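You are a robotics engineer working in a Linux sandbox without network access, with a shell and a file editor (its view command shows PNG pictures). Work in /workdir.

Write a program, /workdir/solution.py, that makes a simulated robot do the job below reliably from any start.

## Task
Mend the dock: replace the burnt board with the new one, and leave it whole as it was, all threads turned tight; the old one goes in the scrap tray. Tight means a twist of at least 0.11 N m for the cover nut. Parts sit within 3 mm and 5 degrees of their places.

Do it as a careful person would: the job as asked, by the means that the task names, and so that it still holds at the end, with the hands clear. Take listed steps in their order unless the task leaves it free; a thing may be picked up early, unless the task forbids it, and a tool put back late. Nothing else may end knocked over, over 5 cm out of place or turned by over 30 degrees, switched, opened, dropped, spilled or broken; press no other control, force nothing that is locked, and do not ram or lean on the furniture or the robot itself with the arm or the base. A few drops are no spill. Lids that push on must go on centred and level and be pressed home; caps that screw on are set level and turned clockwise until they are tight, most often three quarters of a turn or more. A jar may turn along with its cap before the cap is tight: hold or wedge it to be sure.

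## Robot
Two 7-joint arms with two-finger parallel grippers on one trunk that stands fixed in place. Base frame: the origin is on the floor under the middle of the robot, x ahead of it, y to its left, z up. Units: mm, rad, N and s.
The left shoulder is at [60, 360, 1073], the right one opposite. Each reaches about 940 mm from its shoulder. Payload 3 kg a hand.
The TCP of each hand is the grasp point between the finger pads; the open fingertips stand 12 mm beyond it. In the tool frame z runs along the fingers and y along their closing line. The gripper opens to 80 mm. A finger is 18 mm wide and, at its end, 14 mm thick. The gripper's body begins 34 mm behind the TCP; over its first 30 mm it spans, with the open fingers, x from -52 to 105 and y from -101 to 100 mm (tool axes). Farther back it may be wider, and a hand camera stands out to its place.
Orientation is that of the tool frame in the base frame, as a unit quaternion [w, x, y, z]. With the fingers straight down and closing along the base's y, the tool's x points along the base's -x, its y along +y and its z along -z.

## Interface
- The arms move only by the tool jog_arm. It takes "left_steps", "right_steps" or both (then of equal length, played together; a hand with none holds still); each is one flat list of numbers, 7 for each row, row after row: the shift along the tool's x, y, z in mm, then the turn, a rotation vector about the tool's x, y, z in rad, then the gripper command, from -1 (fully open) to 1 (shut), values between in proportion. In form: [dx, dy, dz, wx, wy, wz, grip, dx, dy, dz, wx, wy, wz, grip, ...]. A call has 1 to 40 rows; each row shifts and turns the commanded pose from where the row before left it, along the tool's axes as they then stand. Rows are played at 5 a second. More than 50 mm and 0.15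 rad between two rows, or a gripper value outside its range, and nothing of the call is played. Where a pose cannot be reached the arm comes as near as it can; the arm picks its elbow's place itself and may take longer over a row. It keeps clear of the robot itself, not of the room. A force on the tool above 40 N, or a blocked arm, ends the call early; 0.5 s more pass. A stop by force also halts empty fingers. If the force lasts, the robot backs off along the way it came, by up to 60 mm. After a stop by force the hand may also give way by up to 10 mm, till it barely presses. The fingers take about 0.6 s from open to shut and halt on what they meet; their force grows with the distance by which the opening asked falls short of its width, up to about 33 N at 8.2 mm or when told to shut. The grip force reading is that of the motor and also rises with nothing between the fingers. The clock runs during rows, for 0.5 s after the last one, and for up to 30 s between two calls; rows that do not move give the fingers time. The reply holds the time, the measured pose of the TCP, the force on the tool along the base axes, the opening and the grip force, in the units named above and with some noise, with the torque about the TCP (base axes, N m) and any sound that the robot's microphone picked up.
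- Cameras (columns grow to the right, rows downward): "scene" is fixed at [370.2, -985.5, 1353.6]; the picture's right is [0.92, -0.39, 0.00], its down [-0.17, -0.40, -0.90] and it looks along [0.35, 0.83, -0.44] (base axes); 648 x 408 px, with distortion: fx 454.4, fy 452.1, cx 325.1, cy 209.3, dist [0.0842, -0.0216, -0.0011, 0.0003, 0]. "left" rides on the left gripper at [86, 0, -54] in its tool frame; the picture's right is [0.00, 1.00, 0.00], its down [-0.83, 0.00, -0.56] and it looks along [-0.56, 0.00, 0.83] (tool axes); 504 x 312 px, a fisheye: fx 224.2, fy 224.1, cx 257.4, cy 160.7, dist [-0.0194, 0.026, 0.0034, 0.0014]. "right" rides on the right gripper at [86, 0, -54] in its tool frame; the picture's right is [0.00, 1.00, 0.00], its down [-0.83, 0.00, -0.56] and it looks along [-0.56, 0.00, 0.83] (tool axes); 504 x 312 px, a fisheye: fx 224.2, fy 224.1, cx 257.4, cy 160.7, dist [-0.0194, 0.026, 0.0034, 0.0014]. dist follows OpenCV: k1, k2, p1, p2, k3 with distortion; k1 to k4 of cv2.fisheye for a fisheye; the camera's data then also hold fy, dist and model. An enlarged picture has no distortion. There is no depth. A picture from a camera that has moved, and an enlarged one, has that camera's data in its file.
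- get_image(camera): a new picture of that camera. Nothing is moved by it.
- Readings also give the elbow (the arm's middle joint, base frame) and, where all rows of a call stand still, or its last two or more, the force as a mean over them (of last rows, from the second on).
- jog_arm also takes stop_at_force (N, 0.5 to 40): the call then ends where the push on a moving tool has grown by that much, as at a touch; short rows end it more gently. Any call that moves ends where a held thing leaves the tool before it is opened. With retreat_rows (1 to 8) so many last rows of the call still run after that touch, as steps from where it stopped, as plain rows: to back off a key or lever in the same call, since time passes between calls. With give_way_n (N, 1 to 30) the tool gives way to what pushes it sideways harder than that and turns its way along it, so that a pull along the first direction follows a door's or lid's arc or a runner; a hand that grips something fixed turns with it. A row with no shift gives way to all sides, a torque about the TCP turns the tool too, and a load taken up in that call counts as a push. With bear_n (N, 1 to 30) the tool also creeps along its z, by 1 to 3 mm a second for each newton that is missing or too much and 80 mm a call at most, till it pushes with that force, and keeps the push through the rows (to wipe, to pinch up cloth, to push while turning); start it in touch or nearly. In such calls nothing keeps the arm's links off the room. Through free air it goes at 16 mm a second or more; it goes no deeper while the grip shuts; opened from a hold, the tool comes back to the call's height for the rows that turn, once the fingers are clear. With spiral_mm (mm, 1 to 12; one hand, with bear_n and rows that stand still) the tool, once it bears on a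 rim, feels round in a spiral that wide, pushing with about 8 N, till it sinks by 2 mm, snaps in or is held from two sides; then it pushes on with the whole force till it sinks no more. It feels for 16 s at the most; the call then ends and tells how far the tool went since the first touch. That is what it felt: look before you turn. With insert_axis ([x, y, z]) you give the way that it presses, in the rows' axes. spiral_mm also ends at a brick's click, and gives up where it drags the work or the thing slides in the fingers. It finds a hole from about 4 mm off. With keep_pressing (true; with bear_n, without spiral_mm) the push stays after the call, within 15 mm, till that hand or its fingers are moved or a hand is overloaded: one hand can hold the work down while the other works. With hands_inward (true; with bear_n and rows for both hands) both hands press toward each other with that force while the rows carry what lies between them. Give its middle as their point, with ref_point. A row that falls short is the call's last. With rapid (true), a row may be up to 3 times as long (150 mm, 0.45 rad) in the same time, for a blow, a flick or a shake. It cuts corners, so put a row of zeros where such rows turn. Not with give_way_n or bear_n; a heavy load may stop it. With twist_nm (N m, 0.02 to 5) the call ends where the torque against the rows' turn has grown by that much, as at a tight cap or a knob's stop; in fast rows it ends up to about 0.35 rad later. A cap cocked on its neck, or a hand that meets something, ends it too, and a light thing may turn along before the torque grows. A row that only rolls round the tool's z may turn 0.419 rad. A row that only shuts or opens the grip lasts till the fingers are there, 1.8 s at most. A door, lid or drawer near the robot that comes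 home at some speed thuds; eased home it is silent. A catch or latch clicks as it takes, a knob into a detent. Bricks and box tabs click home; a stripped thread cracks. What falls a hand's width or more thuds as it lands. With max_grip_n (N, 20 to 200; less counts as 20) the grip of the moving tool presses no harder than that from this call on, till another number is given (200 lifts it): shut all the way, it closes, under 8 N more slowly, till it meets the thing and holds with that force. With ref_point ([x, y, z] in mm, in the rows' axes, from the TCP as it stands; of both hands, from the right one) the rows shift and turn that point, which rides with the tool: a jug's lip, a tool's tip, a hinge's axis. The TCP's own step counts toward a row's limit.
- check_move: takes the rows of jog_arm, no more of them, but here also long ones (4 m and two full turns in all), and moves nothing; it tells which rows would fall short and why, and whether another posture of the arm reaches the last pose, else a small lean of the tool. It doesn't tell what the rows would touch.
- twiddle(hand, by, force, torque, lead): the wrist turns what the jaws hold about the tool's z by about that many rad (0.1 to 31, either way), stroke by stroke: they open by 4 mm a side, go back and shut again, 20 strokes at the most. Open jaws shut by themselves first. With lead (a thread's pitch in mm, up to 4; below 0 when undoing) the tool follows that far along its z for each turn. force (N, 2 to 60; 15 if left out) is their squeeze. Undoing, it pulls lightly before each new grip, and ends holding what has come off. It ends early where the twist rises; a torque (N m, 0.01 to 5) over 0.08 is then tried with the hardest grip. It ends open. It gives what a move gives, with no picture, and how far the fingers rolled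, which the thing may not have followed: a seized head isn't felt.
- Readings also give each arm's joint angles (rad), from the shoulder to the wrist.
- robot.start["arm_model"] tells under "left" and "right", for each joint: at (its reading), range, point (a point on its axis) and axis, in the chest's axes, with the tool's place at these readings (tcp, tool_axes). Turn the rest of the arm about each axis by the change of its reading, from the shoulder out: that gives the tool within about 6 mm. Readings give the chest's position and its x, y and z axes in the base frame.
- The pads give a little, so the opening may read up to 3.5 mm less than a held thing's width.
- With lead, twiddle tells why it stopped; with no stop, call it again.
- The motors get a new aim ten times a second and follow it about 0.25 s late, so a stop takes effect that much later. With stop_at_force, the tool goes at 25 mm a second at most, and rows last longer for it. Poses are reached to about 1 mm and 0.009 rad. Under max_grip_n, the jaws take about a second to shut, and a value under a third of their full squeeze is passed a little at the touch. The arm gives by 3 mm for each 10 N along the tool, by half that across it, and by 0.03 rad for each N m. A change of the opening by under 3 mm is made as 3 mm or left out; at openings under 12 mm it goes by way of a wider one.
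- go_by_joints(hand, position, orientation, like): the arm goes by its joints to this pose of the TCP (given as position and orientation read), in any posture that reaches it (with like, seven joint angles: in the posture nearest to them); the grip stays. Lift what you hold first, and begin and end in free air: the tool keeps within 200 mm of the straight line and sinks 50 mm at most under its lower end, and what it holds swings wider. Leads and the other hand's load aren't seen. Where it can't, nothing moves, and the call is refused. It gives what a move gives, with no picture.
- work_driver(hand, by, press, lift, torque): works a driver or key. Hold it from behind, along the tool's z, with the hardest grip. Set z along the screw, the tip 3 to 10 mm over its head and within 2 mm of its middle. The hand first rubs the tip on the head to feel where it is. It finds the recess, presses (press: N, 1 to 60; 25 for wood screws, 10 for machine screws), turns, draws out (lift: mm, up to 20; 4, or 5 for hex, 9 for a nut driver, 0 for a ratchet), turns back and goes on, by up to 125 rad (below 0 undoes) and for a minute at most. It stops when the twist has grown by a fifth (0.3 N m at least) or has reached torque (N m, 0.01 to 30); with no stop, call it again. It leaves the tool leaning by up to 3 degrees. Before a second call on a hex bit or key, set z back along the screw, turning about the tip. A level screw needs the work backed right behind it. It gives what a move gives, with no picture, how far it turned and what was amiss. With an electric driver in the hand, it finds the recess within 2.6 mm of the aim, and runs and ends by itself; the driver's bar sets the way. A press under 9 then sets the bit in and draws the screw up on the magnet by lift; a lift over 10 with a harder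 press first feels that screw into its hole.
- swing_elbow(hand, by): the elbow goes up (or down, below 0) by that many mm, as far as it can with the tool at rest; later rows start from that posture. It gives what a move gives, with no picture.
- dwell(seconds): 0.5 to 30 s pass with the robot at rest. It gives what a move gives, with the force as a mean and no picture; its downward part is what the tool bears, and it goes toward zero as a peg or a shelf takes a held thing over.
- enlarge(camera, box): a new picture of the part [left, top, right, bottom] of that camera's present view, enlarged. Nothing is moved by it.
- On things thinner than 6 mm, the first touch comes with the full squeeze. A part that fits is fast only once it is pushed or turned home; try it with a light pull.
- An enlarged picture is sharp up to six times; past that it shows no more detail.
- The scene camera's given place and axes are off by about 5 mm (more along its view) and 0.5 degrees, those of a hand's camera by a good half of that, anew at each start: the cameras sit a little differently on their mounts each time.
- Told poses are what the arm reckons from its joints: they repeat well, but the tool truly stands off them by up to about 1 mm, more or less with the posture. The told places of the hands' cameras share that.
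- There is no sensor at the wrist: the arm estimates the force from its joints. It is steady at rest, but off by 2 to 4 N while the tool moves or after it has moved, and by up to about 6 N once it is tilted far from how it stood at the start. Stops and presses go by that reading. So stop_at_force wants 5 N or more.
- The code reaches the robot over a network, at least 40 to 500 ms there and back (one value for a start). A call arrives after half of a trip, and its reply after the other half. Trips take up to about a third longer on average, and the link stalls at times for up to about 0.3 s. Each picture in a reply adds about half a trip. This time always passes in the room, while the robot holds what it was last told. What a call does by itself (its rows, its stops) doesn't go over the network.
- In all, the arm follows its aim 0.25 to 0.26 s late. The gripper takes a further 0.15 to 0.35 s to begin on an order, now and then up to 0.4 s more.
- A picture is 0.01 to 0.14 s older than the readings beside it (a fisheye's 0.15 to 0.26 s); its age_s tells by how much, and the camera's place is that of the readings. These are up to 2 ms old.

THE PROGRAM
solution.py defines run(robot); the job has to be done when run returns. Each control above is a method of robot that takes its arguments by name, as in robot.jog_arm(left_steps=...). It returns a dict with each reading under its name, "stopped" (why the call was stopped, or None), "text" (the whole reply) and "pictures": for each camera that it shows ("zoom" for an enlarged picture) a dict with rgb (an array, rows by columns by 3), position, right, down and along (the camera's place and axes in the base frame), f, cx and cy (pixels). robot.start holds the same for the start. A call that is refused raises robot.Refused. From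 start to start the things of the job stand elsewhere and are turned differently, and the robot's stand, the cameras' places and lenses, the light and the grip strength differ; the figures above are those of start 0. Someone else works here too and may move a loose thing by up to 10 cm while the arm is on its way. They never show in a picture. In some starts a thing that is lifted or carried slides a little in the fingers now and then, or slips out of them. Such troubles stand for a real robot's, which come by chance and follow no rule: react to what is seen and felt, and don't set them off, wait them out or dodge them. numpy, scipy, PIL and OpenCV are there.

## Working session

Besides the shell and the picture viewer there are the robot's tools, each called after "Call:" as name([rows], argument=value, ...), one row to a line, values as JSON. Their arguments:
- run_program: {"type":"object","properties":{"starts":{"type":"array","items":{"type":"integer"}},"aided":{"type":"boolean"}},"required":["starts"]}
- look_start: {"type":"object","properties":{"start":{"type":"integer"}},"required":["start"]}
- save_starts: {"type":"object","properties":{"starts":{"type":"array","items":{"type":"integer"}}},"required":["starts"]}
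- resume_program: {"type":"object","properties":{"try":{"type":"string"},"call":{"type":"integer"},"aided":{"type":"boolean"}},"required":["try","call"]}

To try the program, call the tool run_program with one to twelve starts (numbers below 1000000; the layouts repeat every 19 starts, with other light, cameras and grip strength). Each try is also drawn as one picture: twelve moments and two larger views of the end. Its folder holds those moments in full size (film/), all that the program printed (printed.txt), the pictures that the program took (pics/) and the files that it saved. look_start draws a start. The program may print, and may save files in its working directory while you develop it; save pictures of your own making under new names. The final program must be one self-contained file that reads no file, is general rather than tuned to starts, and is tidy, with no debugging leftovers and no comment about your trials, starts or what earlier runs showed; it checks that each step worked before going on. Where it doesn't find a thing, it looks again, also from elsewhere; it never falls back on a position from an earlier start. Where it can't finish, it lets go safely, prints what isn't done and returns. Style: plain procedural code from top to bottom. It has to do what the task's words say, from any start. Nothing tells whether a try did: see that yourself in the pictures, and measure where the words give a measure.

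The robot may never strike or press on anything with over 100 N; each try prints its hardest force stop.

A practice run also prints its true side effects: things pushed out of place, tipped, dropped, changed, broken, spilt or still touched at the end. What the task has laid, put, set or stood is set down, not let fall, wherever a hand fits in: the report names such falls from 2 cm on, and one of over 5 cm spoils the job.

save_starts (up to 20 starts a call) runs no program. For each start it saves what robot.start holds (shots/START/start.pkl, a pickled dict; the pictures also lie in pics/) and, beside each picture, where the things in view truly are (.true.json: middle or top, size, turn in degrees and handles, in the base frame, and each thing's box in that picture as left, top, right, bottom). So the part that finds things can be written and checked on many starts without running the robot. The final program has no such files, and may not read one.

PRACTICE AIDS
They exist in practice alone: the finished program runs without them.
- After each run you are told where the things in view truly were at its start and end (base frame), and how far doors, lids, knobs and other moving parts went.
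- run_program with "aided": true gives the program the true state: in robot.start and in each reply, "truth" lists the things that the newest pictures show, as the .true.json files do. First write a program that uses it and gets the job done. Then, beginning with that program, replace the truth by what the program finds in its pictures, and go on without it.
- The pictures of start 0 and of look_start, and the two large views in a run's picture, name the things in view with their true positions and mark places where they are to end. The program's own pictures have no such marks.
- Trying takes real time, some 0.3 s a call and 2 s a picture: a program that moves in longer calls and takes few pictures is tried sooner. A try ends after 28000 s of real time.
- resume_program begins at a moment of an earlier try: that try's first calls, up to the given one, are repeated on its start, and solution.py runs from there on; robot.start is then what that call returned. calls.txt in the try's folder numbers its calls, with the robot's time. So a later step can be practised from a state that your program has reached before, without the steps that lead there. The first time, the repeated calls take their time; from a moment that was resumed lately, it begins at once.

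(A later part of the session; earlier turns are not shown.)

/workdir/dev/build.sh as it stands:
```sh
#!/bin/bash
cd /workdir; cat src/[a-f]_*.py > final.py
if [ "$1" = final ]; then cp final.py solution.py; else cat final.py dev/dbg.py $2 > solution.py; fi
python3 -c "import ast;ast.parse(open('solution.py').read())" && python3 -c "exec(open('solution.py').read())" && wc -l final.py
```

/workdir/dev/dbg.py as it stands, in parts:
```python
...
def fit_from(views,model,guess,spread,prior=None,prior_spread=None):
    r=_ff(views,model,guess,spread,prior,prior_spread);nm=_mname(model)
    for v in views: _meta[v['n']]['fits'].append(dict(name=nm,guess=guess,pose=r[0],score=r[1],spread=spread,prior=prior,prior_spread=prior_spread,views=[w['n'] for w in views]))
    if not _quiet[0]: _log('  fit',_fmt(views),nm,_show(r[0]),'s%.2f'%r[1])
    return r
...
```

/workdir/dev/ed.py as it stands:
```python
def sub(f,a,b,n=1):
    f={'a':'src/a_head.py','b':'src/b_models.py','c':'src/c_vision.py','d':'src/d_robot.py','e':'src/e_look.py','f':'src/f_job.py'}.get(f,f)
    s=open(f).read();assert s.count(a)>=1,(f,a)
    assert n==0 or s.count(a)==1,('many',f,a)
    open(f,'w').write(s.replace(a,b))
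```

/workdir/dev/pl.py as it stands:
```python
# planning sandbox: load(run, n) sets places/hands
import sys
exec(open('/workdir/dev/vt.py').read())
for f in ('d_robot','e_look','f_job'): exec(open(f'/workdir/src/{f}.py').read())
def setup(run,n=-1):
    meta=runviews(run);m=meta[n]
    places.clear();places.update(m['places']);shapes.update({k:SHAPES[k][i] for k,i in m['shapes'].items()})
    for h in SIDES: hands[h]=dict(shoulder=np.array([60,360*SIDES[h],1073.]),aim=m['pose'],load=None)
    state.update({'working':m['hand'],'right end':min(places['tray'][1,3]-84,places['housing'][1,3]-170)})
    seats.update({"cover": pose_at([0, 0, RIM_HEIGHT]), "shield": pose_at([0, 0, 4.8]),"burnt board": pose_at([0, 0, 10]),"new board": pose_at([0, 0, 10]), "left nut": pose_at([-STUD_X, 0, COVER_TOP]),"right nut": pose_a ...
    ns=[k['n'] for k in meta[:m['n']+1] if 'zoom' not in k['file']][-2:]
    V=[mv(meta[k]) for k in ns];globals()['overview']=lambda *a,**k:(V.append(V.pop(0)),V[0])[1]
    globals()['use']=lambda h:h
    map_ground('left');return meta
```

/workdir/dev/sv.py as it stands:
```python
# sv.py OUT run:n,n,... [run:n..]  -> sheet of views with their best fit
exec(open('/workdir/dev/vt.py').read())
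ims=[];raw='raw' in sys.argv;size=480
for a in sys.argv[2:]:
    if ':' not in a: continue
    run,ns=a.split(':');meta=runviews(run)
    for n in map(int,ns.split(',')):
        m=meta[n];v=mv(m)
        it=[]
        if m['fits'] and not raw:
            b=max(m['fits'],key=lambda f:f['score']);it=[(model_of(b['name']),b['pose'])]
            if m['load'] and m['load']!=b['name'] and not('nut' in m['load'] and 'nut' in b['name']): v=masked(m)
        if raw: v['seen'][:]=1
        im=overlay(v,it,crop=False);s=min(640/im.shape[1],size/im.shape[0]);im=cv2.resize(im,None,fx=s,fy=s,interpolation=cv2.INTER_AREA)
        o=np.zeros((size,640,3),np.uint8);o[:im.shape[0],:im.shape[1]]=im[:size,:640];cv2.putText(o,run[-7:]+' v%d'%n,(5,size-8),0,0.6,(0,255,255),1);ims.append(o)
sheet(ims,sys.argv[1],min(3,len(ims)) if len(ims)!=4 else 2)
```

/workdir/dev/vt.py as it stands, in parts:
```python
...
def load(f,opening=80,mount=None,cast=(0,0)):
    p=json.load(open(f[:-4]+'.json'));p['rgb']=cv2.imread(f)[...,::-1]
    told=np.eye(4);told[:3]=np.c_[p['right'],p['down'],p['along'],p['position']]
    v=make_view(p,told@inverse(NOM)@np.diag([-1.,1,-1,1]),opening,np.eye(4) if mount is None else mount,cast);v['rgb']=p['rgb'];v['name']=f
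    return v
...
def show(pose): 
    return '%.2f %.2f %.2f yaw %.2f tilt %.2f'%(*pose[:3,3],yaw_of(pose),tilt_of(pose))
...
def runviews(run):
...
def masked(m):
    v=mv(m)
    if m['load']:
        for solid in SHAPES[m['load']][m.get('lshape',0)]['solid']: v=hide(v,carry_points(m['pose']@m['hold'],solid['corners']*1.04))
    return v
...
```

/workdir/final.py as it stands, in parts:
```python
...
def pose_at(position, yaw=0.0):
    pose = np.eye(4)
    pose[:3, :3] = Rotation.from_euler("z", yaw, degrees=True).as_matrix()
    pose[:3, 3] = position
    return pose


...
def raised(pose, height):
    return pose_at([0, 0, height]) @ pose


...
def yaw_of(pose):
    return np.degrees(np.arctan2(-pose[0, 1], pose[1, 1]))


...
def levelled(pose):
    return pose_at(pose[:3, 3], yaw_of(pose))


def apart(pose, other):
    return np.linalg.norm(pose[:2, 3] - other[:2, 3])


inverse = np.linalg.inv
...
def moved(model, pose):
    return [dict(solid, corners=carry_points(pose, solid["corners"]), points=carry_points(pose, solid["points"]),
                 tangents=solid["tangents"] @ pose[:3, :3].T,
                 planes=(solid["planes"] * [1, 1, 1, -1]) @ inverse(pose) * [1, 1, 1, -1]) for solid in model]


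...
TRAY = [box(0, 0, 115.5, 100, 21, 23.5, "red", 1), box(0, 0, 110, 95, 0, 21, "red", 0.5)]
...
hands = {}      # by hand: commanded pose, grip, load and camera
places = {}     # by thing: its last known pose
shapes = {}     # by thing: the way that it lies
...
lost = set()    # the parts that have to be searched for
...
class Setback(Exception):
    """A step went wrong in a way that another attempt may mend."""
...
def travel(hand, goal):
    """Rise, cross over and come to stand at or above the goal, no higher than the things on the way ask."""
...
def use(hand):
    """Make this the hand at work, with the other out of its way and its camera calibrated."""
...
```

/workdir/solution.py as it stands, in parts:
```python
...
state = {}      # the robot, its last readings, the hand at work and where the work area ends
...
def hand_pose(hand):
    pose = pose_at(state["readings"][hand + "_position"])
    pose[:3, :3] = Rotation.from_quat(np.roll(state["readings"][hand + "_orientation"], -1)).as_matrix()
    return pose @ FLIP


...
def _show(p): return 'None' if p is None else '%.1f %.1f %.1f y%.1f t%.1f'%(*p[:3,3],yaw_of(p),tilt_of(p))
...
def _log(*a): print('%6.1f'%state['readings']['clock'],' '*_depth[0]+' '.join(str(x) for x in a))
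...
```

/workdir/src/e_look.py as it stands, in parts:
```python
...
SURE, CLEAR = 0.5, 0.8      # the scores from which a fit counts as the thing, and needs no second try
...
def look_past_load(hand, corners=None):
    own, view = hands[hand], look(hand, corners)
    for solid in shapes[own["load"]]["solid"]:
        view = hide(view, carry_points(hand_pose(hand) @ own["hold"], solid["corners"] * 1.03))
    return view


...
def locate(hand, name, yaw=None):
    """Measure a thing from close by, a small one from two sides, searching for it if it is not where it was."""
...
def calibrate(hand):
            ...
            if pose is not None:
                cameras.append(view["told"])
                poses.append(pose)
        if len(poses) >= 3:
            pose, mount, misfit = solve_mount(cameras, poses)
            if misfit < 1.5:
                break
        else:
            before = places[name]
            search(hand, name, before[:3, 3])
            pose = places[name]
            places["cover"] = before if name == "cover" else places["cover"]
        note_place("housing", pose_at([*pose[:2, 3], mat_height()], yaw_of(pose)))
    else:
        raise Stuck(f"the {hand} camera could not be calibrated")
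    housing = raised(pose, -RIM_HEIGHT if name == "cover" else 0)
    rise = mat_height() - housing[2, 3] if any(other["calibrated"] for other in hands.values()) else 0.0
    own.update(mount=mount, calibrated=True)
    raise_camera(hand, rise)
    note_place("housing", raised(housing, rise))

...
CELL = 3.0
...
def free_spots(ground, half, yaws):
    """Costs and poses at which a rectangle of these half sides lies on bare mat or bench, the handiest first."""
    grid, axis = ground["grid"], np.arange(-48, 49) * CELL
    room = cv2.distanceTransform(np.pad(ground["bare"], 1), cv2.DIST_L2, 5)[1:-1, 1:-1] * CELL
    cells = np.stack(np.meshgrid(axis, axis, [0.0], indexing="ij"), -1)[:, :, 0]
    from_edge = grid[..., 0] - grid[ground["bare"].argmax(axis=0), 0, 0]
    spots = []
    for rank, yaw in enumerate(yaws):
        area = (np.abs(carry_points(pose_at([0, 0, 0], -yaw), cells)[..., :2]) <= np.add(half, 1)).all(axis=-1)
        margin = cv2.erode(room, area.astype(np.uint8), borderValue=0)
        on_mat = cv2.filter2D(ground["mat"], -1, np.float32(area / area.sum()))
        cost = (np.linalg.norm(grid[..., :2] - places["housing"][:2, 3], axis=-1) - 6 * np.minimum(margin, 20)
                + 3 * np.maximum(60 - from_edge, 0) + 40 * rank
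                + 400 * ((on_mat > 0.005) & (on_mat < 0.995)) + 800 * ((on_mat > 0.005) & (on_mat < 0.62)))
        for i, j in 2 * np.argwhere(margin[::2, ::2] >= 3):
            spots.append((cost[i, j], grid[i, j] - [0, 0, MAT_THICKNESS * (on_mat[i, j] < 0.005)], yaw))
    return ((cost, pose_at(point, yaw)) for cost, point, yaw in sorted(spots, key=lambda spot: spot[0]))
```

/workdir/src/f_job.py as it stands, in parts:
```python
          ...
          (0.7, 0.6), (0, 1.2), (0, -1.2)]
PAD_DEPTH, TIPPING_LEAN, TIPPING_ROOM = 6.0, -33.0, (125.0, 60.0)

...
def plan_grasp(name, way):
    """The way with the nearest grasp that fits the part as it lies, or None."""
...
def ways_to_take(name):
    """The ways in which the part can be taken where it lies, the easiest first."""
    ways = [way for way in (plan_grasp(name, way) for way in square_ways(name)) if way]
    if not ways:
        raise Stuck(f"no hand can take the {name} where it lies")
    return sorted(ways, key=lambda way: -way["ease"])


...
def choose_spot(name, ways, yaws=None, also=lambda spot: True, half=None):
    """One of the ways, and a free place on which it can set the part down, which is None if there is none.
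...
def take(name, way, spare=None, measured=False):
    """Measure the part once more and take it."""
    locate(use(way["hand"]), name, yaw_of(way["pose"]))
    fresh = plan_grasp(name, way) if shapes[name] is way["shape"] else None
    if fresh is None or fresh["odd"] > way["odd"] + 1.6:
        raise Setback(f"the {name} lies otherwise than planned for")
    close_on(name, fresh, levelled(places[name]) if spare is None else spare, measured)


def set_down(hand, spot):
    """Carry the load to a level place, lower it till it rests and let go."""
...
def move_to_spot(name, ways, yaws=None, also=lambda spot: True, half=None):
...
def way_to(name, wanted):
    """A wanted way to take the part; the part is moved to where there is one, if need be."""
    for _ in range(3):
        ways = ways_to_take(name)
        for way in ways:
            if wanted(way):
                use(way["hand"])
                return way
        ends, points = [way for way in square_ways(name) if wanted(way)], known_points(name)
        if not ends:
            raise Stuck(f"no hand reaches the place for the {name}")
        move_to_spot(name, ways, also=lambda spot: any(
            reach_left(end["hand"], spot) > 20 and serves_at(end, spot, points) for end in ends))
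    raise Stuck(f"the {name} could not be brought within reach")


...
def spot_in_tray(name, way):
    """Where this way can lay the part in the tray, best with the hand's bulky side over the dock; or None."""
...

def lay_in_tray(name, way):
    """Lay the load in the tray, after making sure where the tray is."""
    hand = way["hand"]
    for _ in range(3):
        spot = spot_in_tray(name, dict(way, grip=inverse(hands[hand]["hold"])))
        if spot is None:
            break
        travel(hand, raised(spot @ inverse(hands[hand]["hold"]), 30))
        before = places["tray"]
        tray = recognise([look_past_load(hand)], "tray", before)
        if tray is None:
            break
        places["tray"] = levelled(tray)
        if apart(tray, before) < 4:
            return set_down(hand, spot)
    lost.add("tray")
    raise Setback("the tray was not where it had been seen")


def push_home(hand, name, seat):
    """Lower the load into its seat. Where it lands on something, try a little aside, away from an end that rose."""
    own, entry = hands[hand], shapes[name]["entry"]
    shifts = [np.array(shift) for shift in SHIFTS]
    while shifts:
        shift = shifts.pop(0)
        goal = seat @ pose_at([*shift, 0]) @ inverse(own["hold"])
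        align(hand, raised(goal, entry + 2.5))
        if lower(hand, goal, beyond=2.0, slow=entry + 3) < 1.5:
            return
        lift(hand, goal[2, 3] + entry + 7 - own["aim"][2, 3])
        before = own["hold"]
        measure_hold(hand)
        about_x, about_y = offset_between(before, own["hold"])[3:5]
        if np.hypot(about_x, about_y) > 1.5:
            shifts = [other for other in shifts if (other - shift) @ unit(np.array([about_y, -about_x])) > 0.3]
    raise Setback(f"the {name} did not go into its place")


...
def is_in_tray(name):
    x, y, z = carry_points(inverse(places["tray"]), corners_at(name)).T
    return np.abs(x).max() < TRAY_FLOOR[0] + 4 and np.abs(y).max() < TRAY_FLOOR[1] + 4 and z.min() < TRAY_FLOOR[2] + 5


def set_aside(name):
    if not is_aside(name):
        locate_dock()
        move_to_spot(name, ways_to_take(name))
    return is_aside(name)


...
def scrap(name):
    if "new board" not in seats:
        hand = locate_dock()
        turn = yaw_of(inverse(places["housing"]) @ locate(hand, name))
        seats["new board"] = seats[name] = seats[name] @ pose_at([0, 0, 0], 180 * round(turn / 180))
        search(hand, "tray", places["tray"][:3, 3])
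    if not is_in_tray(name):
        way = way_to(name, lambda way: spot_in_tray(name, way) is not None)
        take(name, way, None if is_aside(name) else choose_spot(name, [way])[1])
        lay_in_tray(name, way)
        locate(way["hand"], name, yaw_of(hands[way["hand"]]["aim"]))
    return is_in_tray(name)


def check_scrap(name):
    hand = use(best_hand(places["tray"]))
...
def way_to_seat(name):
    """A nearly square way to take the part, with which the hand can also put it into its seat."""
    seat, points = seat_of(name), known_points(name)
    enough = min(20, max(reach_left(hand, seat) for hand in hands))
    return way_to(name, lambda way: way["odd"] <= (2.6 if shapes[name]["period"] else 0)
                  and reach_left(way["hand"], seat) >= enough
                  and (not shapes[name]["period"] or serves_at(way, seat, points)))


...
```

```bash
cd /workdir && for s in 4 14; do grep -n "shield" runs/019_start$s/log.txt | cut -c1-170 | head -24; echo; done
```

```text
69: 564.0 > set_aside shield c115
71: 568.8  > move_to_spot shield 6 ways c117
72: 578.9   choose_spot shield 6 ways None  None -> ({left turn0 op58 odd0.0 tilt0}, [695.9 450.3 851.2 y-90.1 t0.0])
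73: 583.8     fit v37 shield 791.5 198.4 864.1 y-90.3 t0.6 s0.85
74: 583.8   > close_on shield {left turn0 op58 odd0.0 tilt0} [695.9 450.3 851.2 y-90.1 t0.0] False c124
80: 614.1     fit v38 shield 696.3 449.5 855.1 y-90.3 t7.5 s0.99
123: 712.5 > fit shield c197
125: 725.1  choose_spot shield 1 ways -> ({left turn0 op58 odd0.0 tilt7}, [779.9 612.5 851.2 y-90.1 t0.0])
127: 734.7    fit v61 shield 696.5 449.6 855.2 y-90.4 t7.5 s0.98
128: 734.7  > close_on shield {left turn0 op58 odd0.0 tilt7} [779.9 612.5 851.2 y-90.1 t0.0] True c208
130: 743.9      fit v62 shield 696.4 450.0 854.9 y-90.4 t7.2 s0.96
131: 743.9   close_range_bias left shield -> [-0.5 -0.1 -0.3 y-0.0 t0.3]
132: 748.0  > fit_in_dock left shield c216
133: 754.8     fit v63 shield 791.6 198.6 901.0 y-90.1 t0.3 s0.93
137: 760.9     fit v65 shield 791.8 198.7 877.2 y-90.2 t0.5 s0.90
139: 760.9   > push_home left shield [791.9 198.2 864.1 y-90.1 t0.0] c223
144: 774.8    fit v67 shield 791.5 198.4 864.1 y-89.9 t0.6 s0.87
145: 774.8  SEATED shield True [-0.02 -0.26  0.17  0.   -0.56  0.25]

65: 578.8 > set_aside shield c107
67: 584.3  > move_to_spot shield 8 ways c109
68: 595.0   choose_spot shield 8 ways None  None -> ({left turn0 op58 odd0.0 tilt0}, [603.3 357.7 850.8 y-88.0 t0.0])
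69: 600.5     fit v35 shield 699.2 82.0 863.5 y-88.0 t0.5 s0.94
70: 600.5   > close_on shield {left turn0 op58 odd0.0 tilt0} [603.3 357.7 850.8 y-88.0 t0.0] False c116
76: 633.1     fit v36 shield 604.4 358.8 854.7 y-88.8 t7.0 s0.98
125: 759.8 > fit shield c195
127: 774.0  choose_spot shield 1 ways -> ({left turn0 op58 odd0.0 tilt7}, [645.3 513.8 850.9 y-88.0 t0.0])
129: 784.7    fit v61 shield 604.3 358.7 854.5 y-88.8 t7.0 s0.98
130: 784.7  > close_on shield {left turn0 op58 odd0.0 tilt7} [645.3 513.8 850.9 y-88.0 t0.0] True c206
132: 795.1      fit v62 shield 604.9 359.2 854.4 y-88.8 t6.9 s0.96
133: 795.1   close_range_bias left shield -> [-0.5 0.6 -0.0 y-0.0 t0.2]
134: 799.8  > fit_in_dock left shield c214
135: 807.1     fit v63 shield 698.6 82.3 898.6 y-87.5 t0.1 s0.92
139: 814.4     fit v65 shield 700.0 82.4 877.1 y-87.9 t0.3 s0.91
141: 814.4   > push_home left shield [699.3 81.7 863.7 y-88.0 t0.0] c221
146: 834.8    fit v67 shield 698.9 82.2 863.4 y-88.6 t0.5 s0.94
147: 834.8  SEATED shield True [-0.33 -0.5  -0.06  0.01 -0.49 -0.54]
```

```bash
cd /workdir && cat > /tmp/t.py <<'EOF'
exec(open('/workdir/dev/vt.py').read())
for run in ('019_start4','019_start14'):
    print(run,[(m['n'],round(m['clock'])) for m in runviews(run) if 'zoom' not in m['file']])
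EOF
python3 /tmp/t.py; OMP_NUM_THREADS=1 python3 dev/gm.py /tmp/m/a.png 019_start4:35,36 019_start14:33,34; python3 dev/sv.py /tmp/m/b.png raw 019_start4:38,61 019_start14:36,61
```

```text
019_start4 [(0, 7), (8, 50), (10, 54), (15, 62), (16, 66), (22, 292), (23, 297), (30, 525), (31, 530), (35, 574), (36, 579), (41, 627), (43, 630), (44, 635), (46, 657), (58, 721), (59, 725), (91, 1055), (103, 1264)]
019_start14 [(0, 7), (8, 52), (10, 57), (13, 64), (14, 69), (20, 297), (21, 302), (28, 535), (29, 540), (33, 590), (34, 595), (39, 648), (41, 652), (42, 657), (44, 682), (47, 706), (48, 711), (58, 769), (59, 774), (97, 1329)]
```

View /tmp/m/a.png

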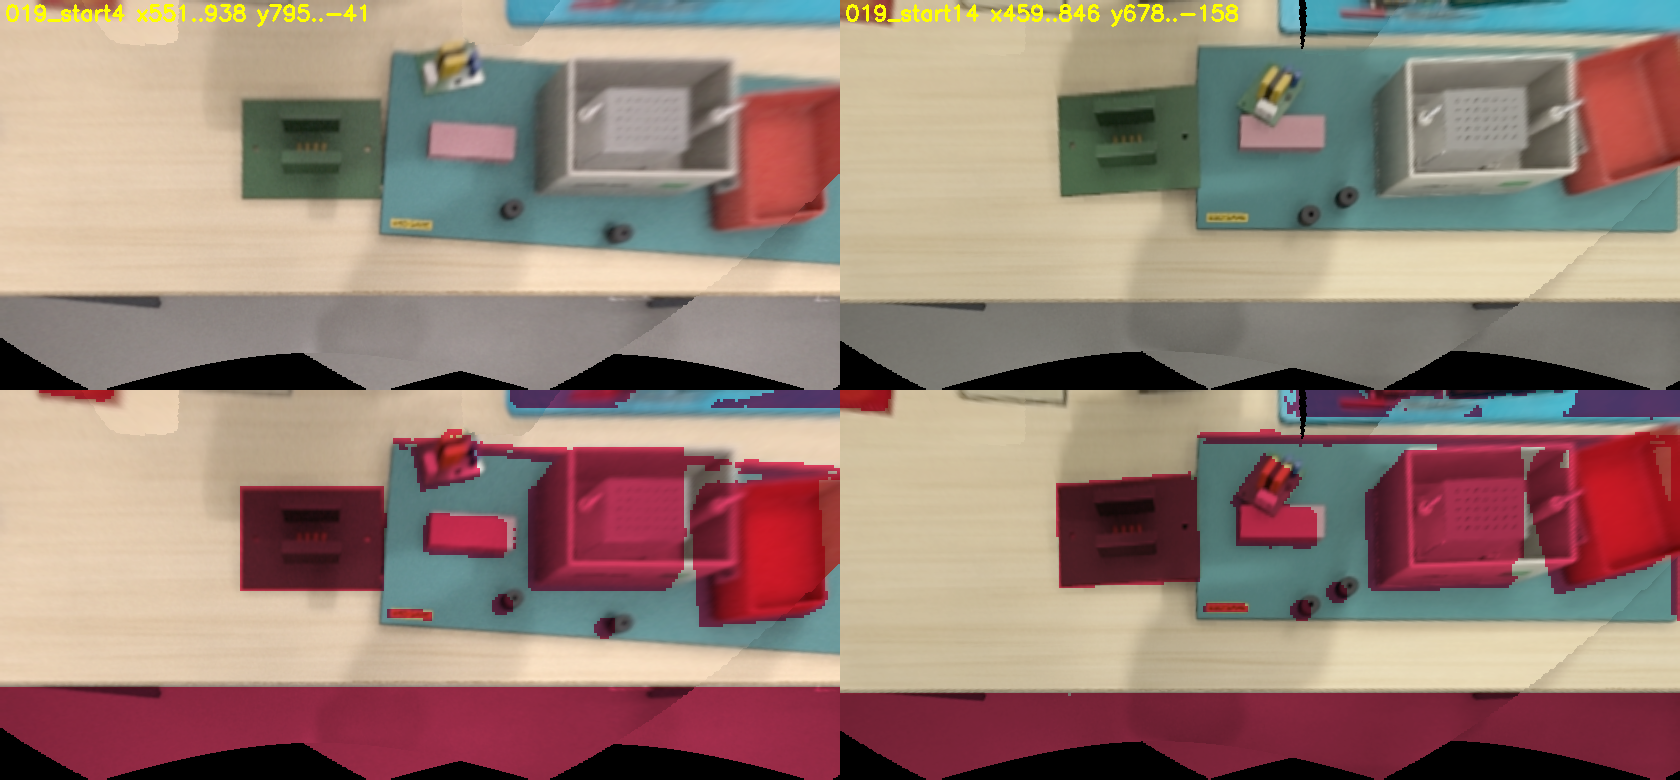

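View /tmp/m/b.png

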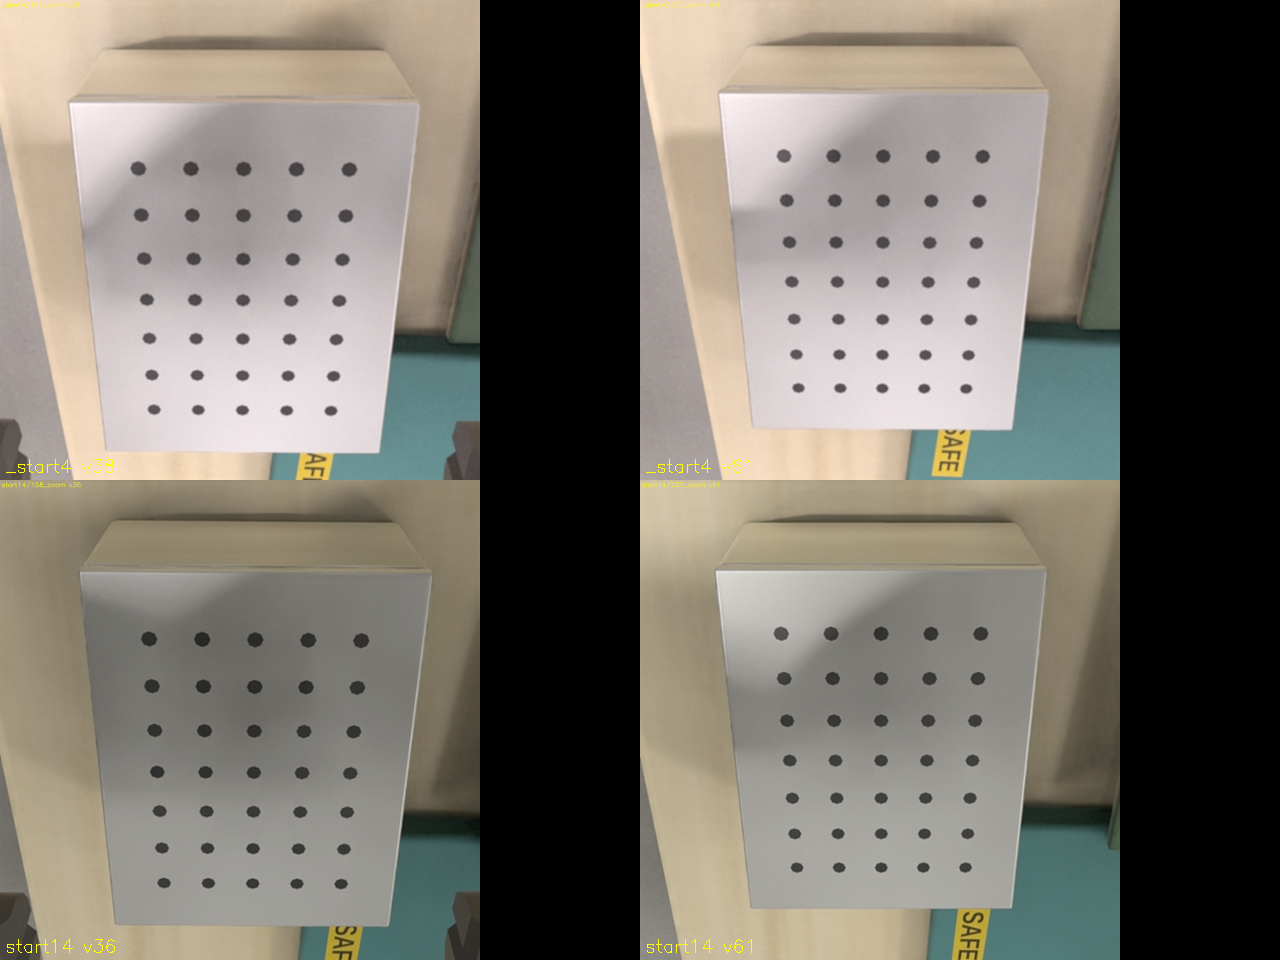

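```bash
cd /workdir && cat > /tmp/t.py <<'EOF'
exec(open('/workdir/dev/vt.py').read())
for f in ('d_robot','e_look','f_job'): exec(open(f'/workdir/src/{f}.py').read())
for d in sorted(glob.glob('/workdir/runs/01[89]_*')):
    run=d.split('/')[-1]
    for m in runviews(run):
        if m['load']=='burnt board' and m['fits'] and m['fits'][0]['name']=='tray':
            v=masked(m);p0=m['places']['tray'];out=[]
            for sh in ((0,0),(8,0),(0,-15),(-30,0),(0,60)):
                g=pose_at([*sh,0])@levelled(p0)
                p,s=fit_from([v],TRAY,g,[3,3,0.05,0.02,0.02,2])
                out.append('%.1f/%.2f'%(apart(p,g),s))
            print(run,show(p0),'|',*out)
EOF
OMP_NUM_THREADS=1 python3 /tmp/t.py; grep -h "identify.* tray" runs/019_*/log.txt | sed 's/.*->//' | head -40 | column -c 200
```

```text
018_start0 764.60 -64.62 859.82 yaw 89.33 tilt 1.94 | 1.5/0.67 6.7/0.67 15.8/0.67 28.1/0.62 7.4/0.35
018_start15 749.84 -222.56 858.44 yaw 89.53 tilt 1.69 | 1.6/0.89 8.0/0.88 16.6/0.89 30.2/0.89 16.9/0.48
018_start2 625.45 -210.22 859.40 yaw 84.96 tilt 1.78 | 1.2/0.78 8.1/0.78 13.8/0.76 30.0/0.77 10.5/0.39
018_start6 719.52 -134.11 859.40 yaw 60.47 tilt 0.52 | 1.6/0.77 8.5/0.79 16.6/0.79 21.6/0.40 8.7/0.11
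019_start10 604.67 -101.18 859.73 yaw 25.15 tilt 0.72 | 1.0/0.62 7.1/0.62 15.4/0.62 17.1/0.28 3.5/0.11
019_start11 665.15 -230.71 858.84 yaw 84.93 tilt 1.36 | 0.5/0.86 8.0/0.84 5.3/0.49 30.0/0.84 8.4/0.44
019_start12 698.08 27.17 859.26 yaw 89.60 tilt 1.76 | 0.1/0.80 8.0/0.80 0.3/0.48 30.0/0.80 4.4/0.45
019_start13 716.15 -185.48 858.94 yaw 89.20 tilt 1.38 | 1.1/0.83 8.9/0.83 15.7/0.84 29.2/0.84 8.6/0.45
019_start14 714.14 -68.98 858.92 yaw 15.71 tilt 1.55 | 2.0/0.68 6.9/0.68 16.6/0.66 13.6/0.31 1.5/0.10
019_start15 749.77 -222.49 858.50 yaw 89.50 tilt 1.60 | 1.4/0.88 8.1/0.87 1.5/0.49 30.1/0.86 15.0/0.46
019_start16 648.89 -96.79 859.65 yaw 107.19 tilt 0.87 | 0.5/0.73 7.7/0.73 4.7/0.39 30.3/0.73 17.0/0.31
019_start4 766.71 50.57 860.15 yaw 5.23 tilt 0.87 | 2.1/0.59 10.0/0.59 14.0/0.59 13.2/0.30 6.0/0.23
019_start5 593.77 -89.57 858.17 yaw 89.76 tilt 1.86 | 0.9/0.81 7.2/0.80 14.5/0.77 30.8/0.81 13.8/0.42
019_start7 744.48 -170.51 859.02 yaw 94.21 tilt 1.44 | 0.7/0.86 8.4/0.87 15.6/0.86 29.6/0.87 9.5/0.47
019_start8 690.18 -133.91 859.18 yaw 70.22 tilt 1.70 | 1.5/0.69 9.4/0.67 5.7/0.48 16.2/0.38 5.6/0.10
019_start9 590.91 -124.85 859.09 yaw 90.40 tilt 1.90 | 0.8/0.84 7.5/0.82 6.0/0.41 30.5/0.83 8.1/0.37bash: column: command not found
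```

```bash
cd /workdir && cat > /tmp/e1.py <<'EOF'
exec(open('dev/ed.py').read())
s=open('src/f_job.py').read()
a=s.index('def lay_in_tray(');b=s.index('def push_home(')
s=s[:a]+'''def lay_in_tray(name, way):
    """Lay the load in the tray, after making sure that the tray has not moved."""
    hand, tray = way["hand"], levelled(places["tray"])
    spot = spot_in_tray(name, dict(way, grip=inverse(hands[hand]["hold"])))
    if spot is not None:
        travel(hand, raised(spot @ inverse(hands[hand]["hold"]), 30))
        seen, score = fit_from([look_past_load(hand)], TRAY, tray, [3, 3, 0.05, 0.02, 0.02, 2])
        if score > SURE and apart(seen, tray) < 4:
            return set_down(hand, spot)
    lost.add("tray")
    raise Setback("the tray was not where it had been seen")


'''+s[b:]
open('src/f_job.py','w').write(s)
sub('f','''    locate(use(way["hand"]), name, yaw_of(way["pose"]))
    fresh = plan_grasp(name, way) if shapes[name] is way["shape"] else None
    if fresh is None or fresh["odd"] > way["odd"] + 1.6:
''','''    before = places[name]
    now = locate(use(way["hand"]), name, yaw_of(way["pose"]))
    fresh = plan_grasp(name, way) if shapes[name] is way["shape"] and apart(now, before) < 10 else None
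    if fresh is None or fresh["odd"] > way["odd"] + (1.6 if shapes[name]["period"] else 0.8):
''')
sub('f','''        locate(way["hand"], name, yaw_of(hands[way["hand"]]["aim"]))
    return is_in_tray(name)
''','''        locate(way["hand"], name, yaw_of(hands[way["hand"]]["aim"]))
    if not is_in_tray(name):
        lost.add("tray")
    return is_in_tray(name)
''')
sub('f','''        move_to_spot(name, ways_to_take(name))
''','''        ways = ways_to_take(name)
        move_to_spot(name, [way for way in ways if way["odd"] <= NEARLY_SQUARE] or ways)
''')
sub('f','''(2.6 if shapes[name]["period"] else 0)''','''(NEARLY_SQUARE if shapes[name]["period"] else 0)''')
sub('f','''PAD_DEPTH, TIPPING_LEAN, TIPPING_ROOM = 6.0, -33.0, (125.0, 60.0)''','''NEARLY_SQUARE, PAD_DEPTH, TIPPING_LEAN, TIPPING_ROOM = 2.6, 6.0, -33.0, (125.0, 60.0)''')
sub('e','''    cells = np.stack(np.meshgrid(axis, axis''','''    from_mat = cv2.distanceTransform(np.uint8(ground["mat"] == 0), cv2.DIST_L2, 5) * CELL
    cells = np.stack(np.meshgrid(axis, axis''')
sub('e','''                + 3 * np.maximum(60 - from_edge, 0) + 40 * rank
''','''                + 3 * np.maximum(60 - from_edge, 0) + 40 * rank
                + 20 * np.maximum(15 - cv2.erode(from_mat, area.astype(np.uint8)), 0) * (on_mat <= 0.005)
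''')
EOF
python3 /tmp/e1.py; cat > /tmp/t.py <<'EOF'
exec(open('/workdir/dev/pl.py').read())
import time
for run,n,name in (('019_start4',36,'shield'),('019_start4',31,'cover'),('019_start14',34,'shield'),('019_start14',29,'cover')):
    setup(run,n);t=time.time()
    way,spot=choose_spot(name,ways_to_take(name))
    print(run,way['hand'],way['turn'],way['odd'],spot[:3,3],yaw_of(spot),time.time()-t)
EOF
OMP_NUM_THREADS=1 python3 /tmp/t.py; dev/build.sh; grep -E "Setback" -B6 -A10 runs/019_start11/log.txt | cut -c1-160
```

```text
019_start4 left 0 0.0 [695.93 462.3  851.2 ] -90.12875340351013 0.07010579109191895
019_start4 left 0 0.0 [791.91 497.72 850.6 ] -90.1022378289915 0.07693123817443848
019_start14 left 0 0.0 [603.32 369.73 850.79] -88.0159390656744 0.187178373336792
019_start14 left 0 0.0 [639.47 405.28 850.26] -87.99146312225812 0.3487699031829834
1737 final.py
 950.5    fit v84+85 left nut 630.8 71.7 858.1 y-0.1 t0.0 s0.95
 950.5  > close_on left nut {left turn0 op30 odd0.0 tilt0} [630.8 71.7 858.1 y-0.1 t0.0] True c285
 960.5   lower left [630.8 71.7 871.6 y-0.1 t0.0] -> -0.21
 960.5      fit v86 left nut 630.8 71.8 858.2 y-0.1 t0.0 s0.99
 960.5   close_range_bias left left nut -> [0.0 0.1 0.1 y0.0 t0.0]
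 966.2    stop: the held thing left the tool; the commanded pose is now the   658.3 39.2 914.8 y0.3 t0.3 0.0 F [-0.7, -1.1, -1.9]
Setback: the left nut slipped out of the fingers.
 969.4 > search left left nut [658.27  39.15 859.31] c296
 974.3  identify v88 left nut [650.27  47.15 856.31] [856.31 871.31 895.31] -> (0.91, left nut, [655.4 48.4 850.9 y0.0 t0.0])
 985.7  identify v89+90 left nut [655.37  48.41 850.93] [851.31 859.31 867.31 875.31 886.31 898.31] -> (0.94, left nut, [650.4 48.0 857.9 y0.0 t0.0])
 985.7 > screw_on left nut c304
 991.9    fit v91 cover 689.7 -71.1 893.2 y-97.3 t0.6 s0.97
 999.7    fit v92+93 stud 697.2 -16.4 897.0 y-97.5 t0.0 s0.95
1007.8    fit v94+95 left nut 650.3 48.1 858.3 y0.0 t0.0 s0.92
1007.8  > close_on left nut {left turn270 op30 odd0.0 tilt0} [650.3 48.1 858.3 y0.0 t0.0] True c314
1018.3   lower left [650.3 48.1 871.8 y-90.0 t0.0] -> 0.26
1018.3      fit v96 left nut 650.5 48.1 858.4 y0.0 t0.0 s0.96
```

```bash
cd /workdir && cat > dev/drop.py <<'EOF'


# ---- development: injected drops
_rng=[None];_dropped={};_P=0.45
_call2=call
def call(control,**k):
    h=state['working'];own=hands.get(h,{})
    if _rng[0] is None: _rng[0]=np.random.default_rng(int(abs(state['readings']['left_position'][0]*1000+state['readings']['right_position'][1]*37)))
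    if control=='jog_arm' and own.get('load') and 'stop_at_force' not in k and len(k[h+'_steps'])>=7*8:
        key=own['load'],_step[0]
        if key not in _dropped:
            _dropped[key]=_rng[0].random()<_P
            if _dropped[key]:
                rows=np.reshape(k[h+'_steps'],(-1,7)).copy();n=_rng[0].integers(1,len(rows)-3)
                rows[n:,6]=1-min(80,own['width']+10)/40
                rows=rows[:n+3]
                r=_call2(control,**{h+'_steps':[float(x) for x in rows.ravel()]})
                print('DROP',key,'row',n,'at',_show(hand_pose(h)),'c%d'%_n[0]);_watch[0]=own['load']
                r=dict(r,stopped='the held thing left the tool');return r
    r=_call2(control,**k)
    if _watch[0] and r.get('truth'):
        w={'left nut':'cover nut','right nut':'cover nut','shield':'shield can','cover':'dock cover'}.get(_watch[0],_watch[0])
        t=[x for x in r['truth'] if x.get('name')==w]
        if t: _log('TRUTH',[{a:b for a,b in x.items() if a in('middle','size','turn','turn_degrees')} for x in t]);_watch[0]=None
    return r
_step=[None];_watch=[None]
_att=attempts
def attempts(step,name):
    _step[0]=step.__name__,name
    return _att(step,name)
EOF
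python3 -c "
import json;d=json.load(open('/workdir/shots/15/pics/000_scene.true.json'));print(type(d), (d if isinstance(d,list) else list(d.items()))[:2])" | cut -c1-700; dev/build.sh dbg dev/drop.py; python3 -m py_compile solution.py
```

```text
<class 'dict'> [('time_s', 0.0), ('things', [{'name': 'dock housing', 'centre': [778.0, -34.0, 881.0], 'size': [140.0, 100.0, 47.0], 'yaw': -92.0, 'tilt': 0, 'foot_top_z': [858.0, 905.0], 'box': [323, 165, 376, 200]}, {'name': 'new board', 'centre': [702.0, 139.0, 866.0], 'size': [60.0, 42.0, 16.0], 'yaw': 100.0, 'tilt': 0, 'foot_top_z': [858.0, 874.0], 'box': [346, 135, 363, 148]}, {'name': 'dock cover', 'centre': [778.0, -34.0, 904.0], 'size': [140.0, 100.0, 22.0], 'yaw': -92.0, 'tilt': 0, 'foot_top_z': [893.0, 915.0], 'box': [323, 152, 377, 192]}, {'name': 'cover nut', 'centre': [779.0, 22.0, 902.0], 'size': [18.0, 18.0, 11.0], 'yaw': -92.0, 'tilt': 0, 'foot_top_z': [897.0, 908.0], 'box':
1737 final.py
```

```bash
cd /workdir && python3 - <<'EOF'
s=open('dev/drop.py').read()
s=s.replace("""        t=[x for x in r['truth'] if x.get('name')==w]""","""        T=r['truth'];T=T.get('things',[]) if isinstance(T,dict) else T
        t=[x for x in T if isinstance(x,dict) and x.get('name')==w]""").replace("('middle','size','turn','turn_degrees')","('centre','yaw','tilt')")
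open('dev/drop.py','w').write(s)
EOF
dev/build.sh dbg dev/drop.py; python3 -m py_compile solution.py
```

```text
1737 final.py
```

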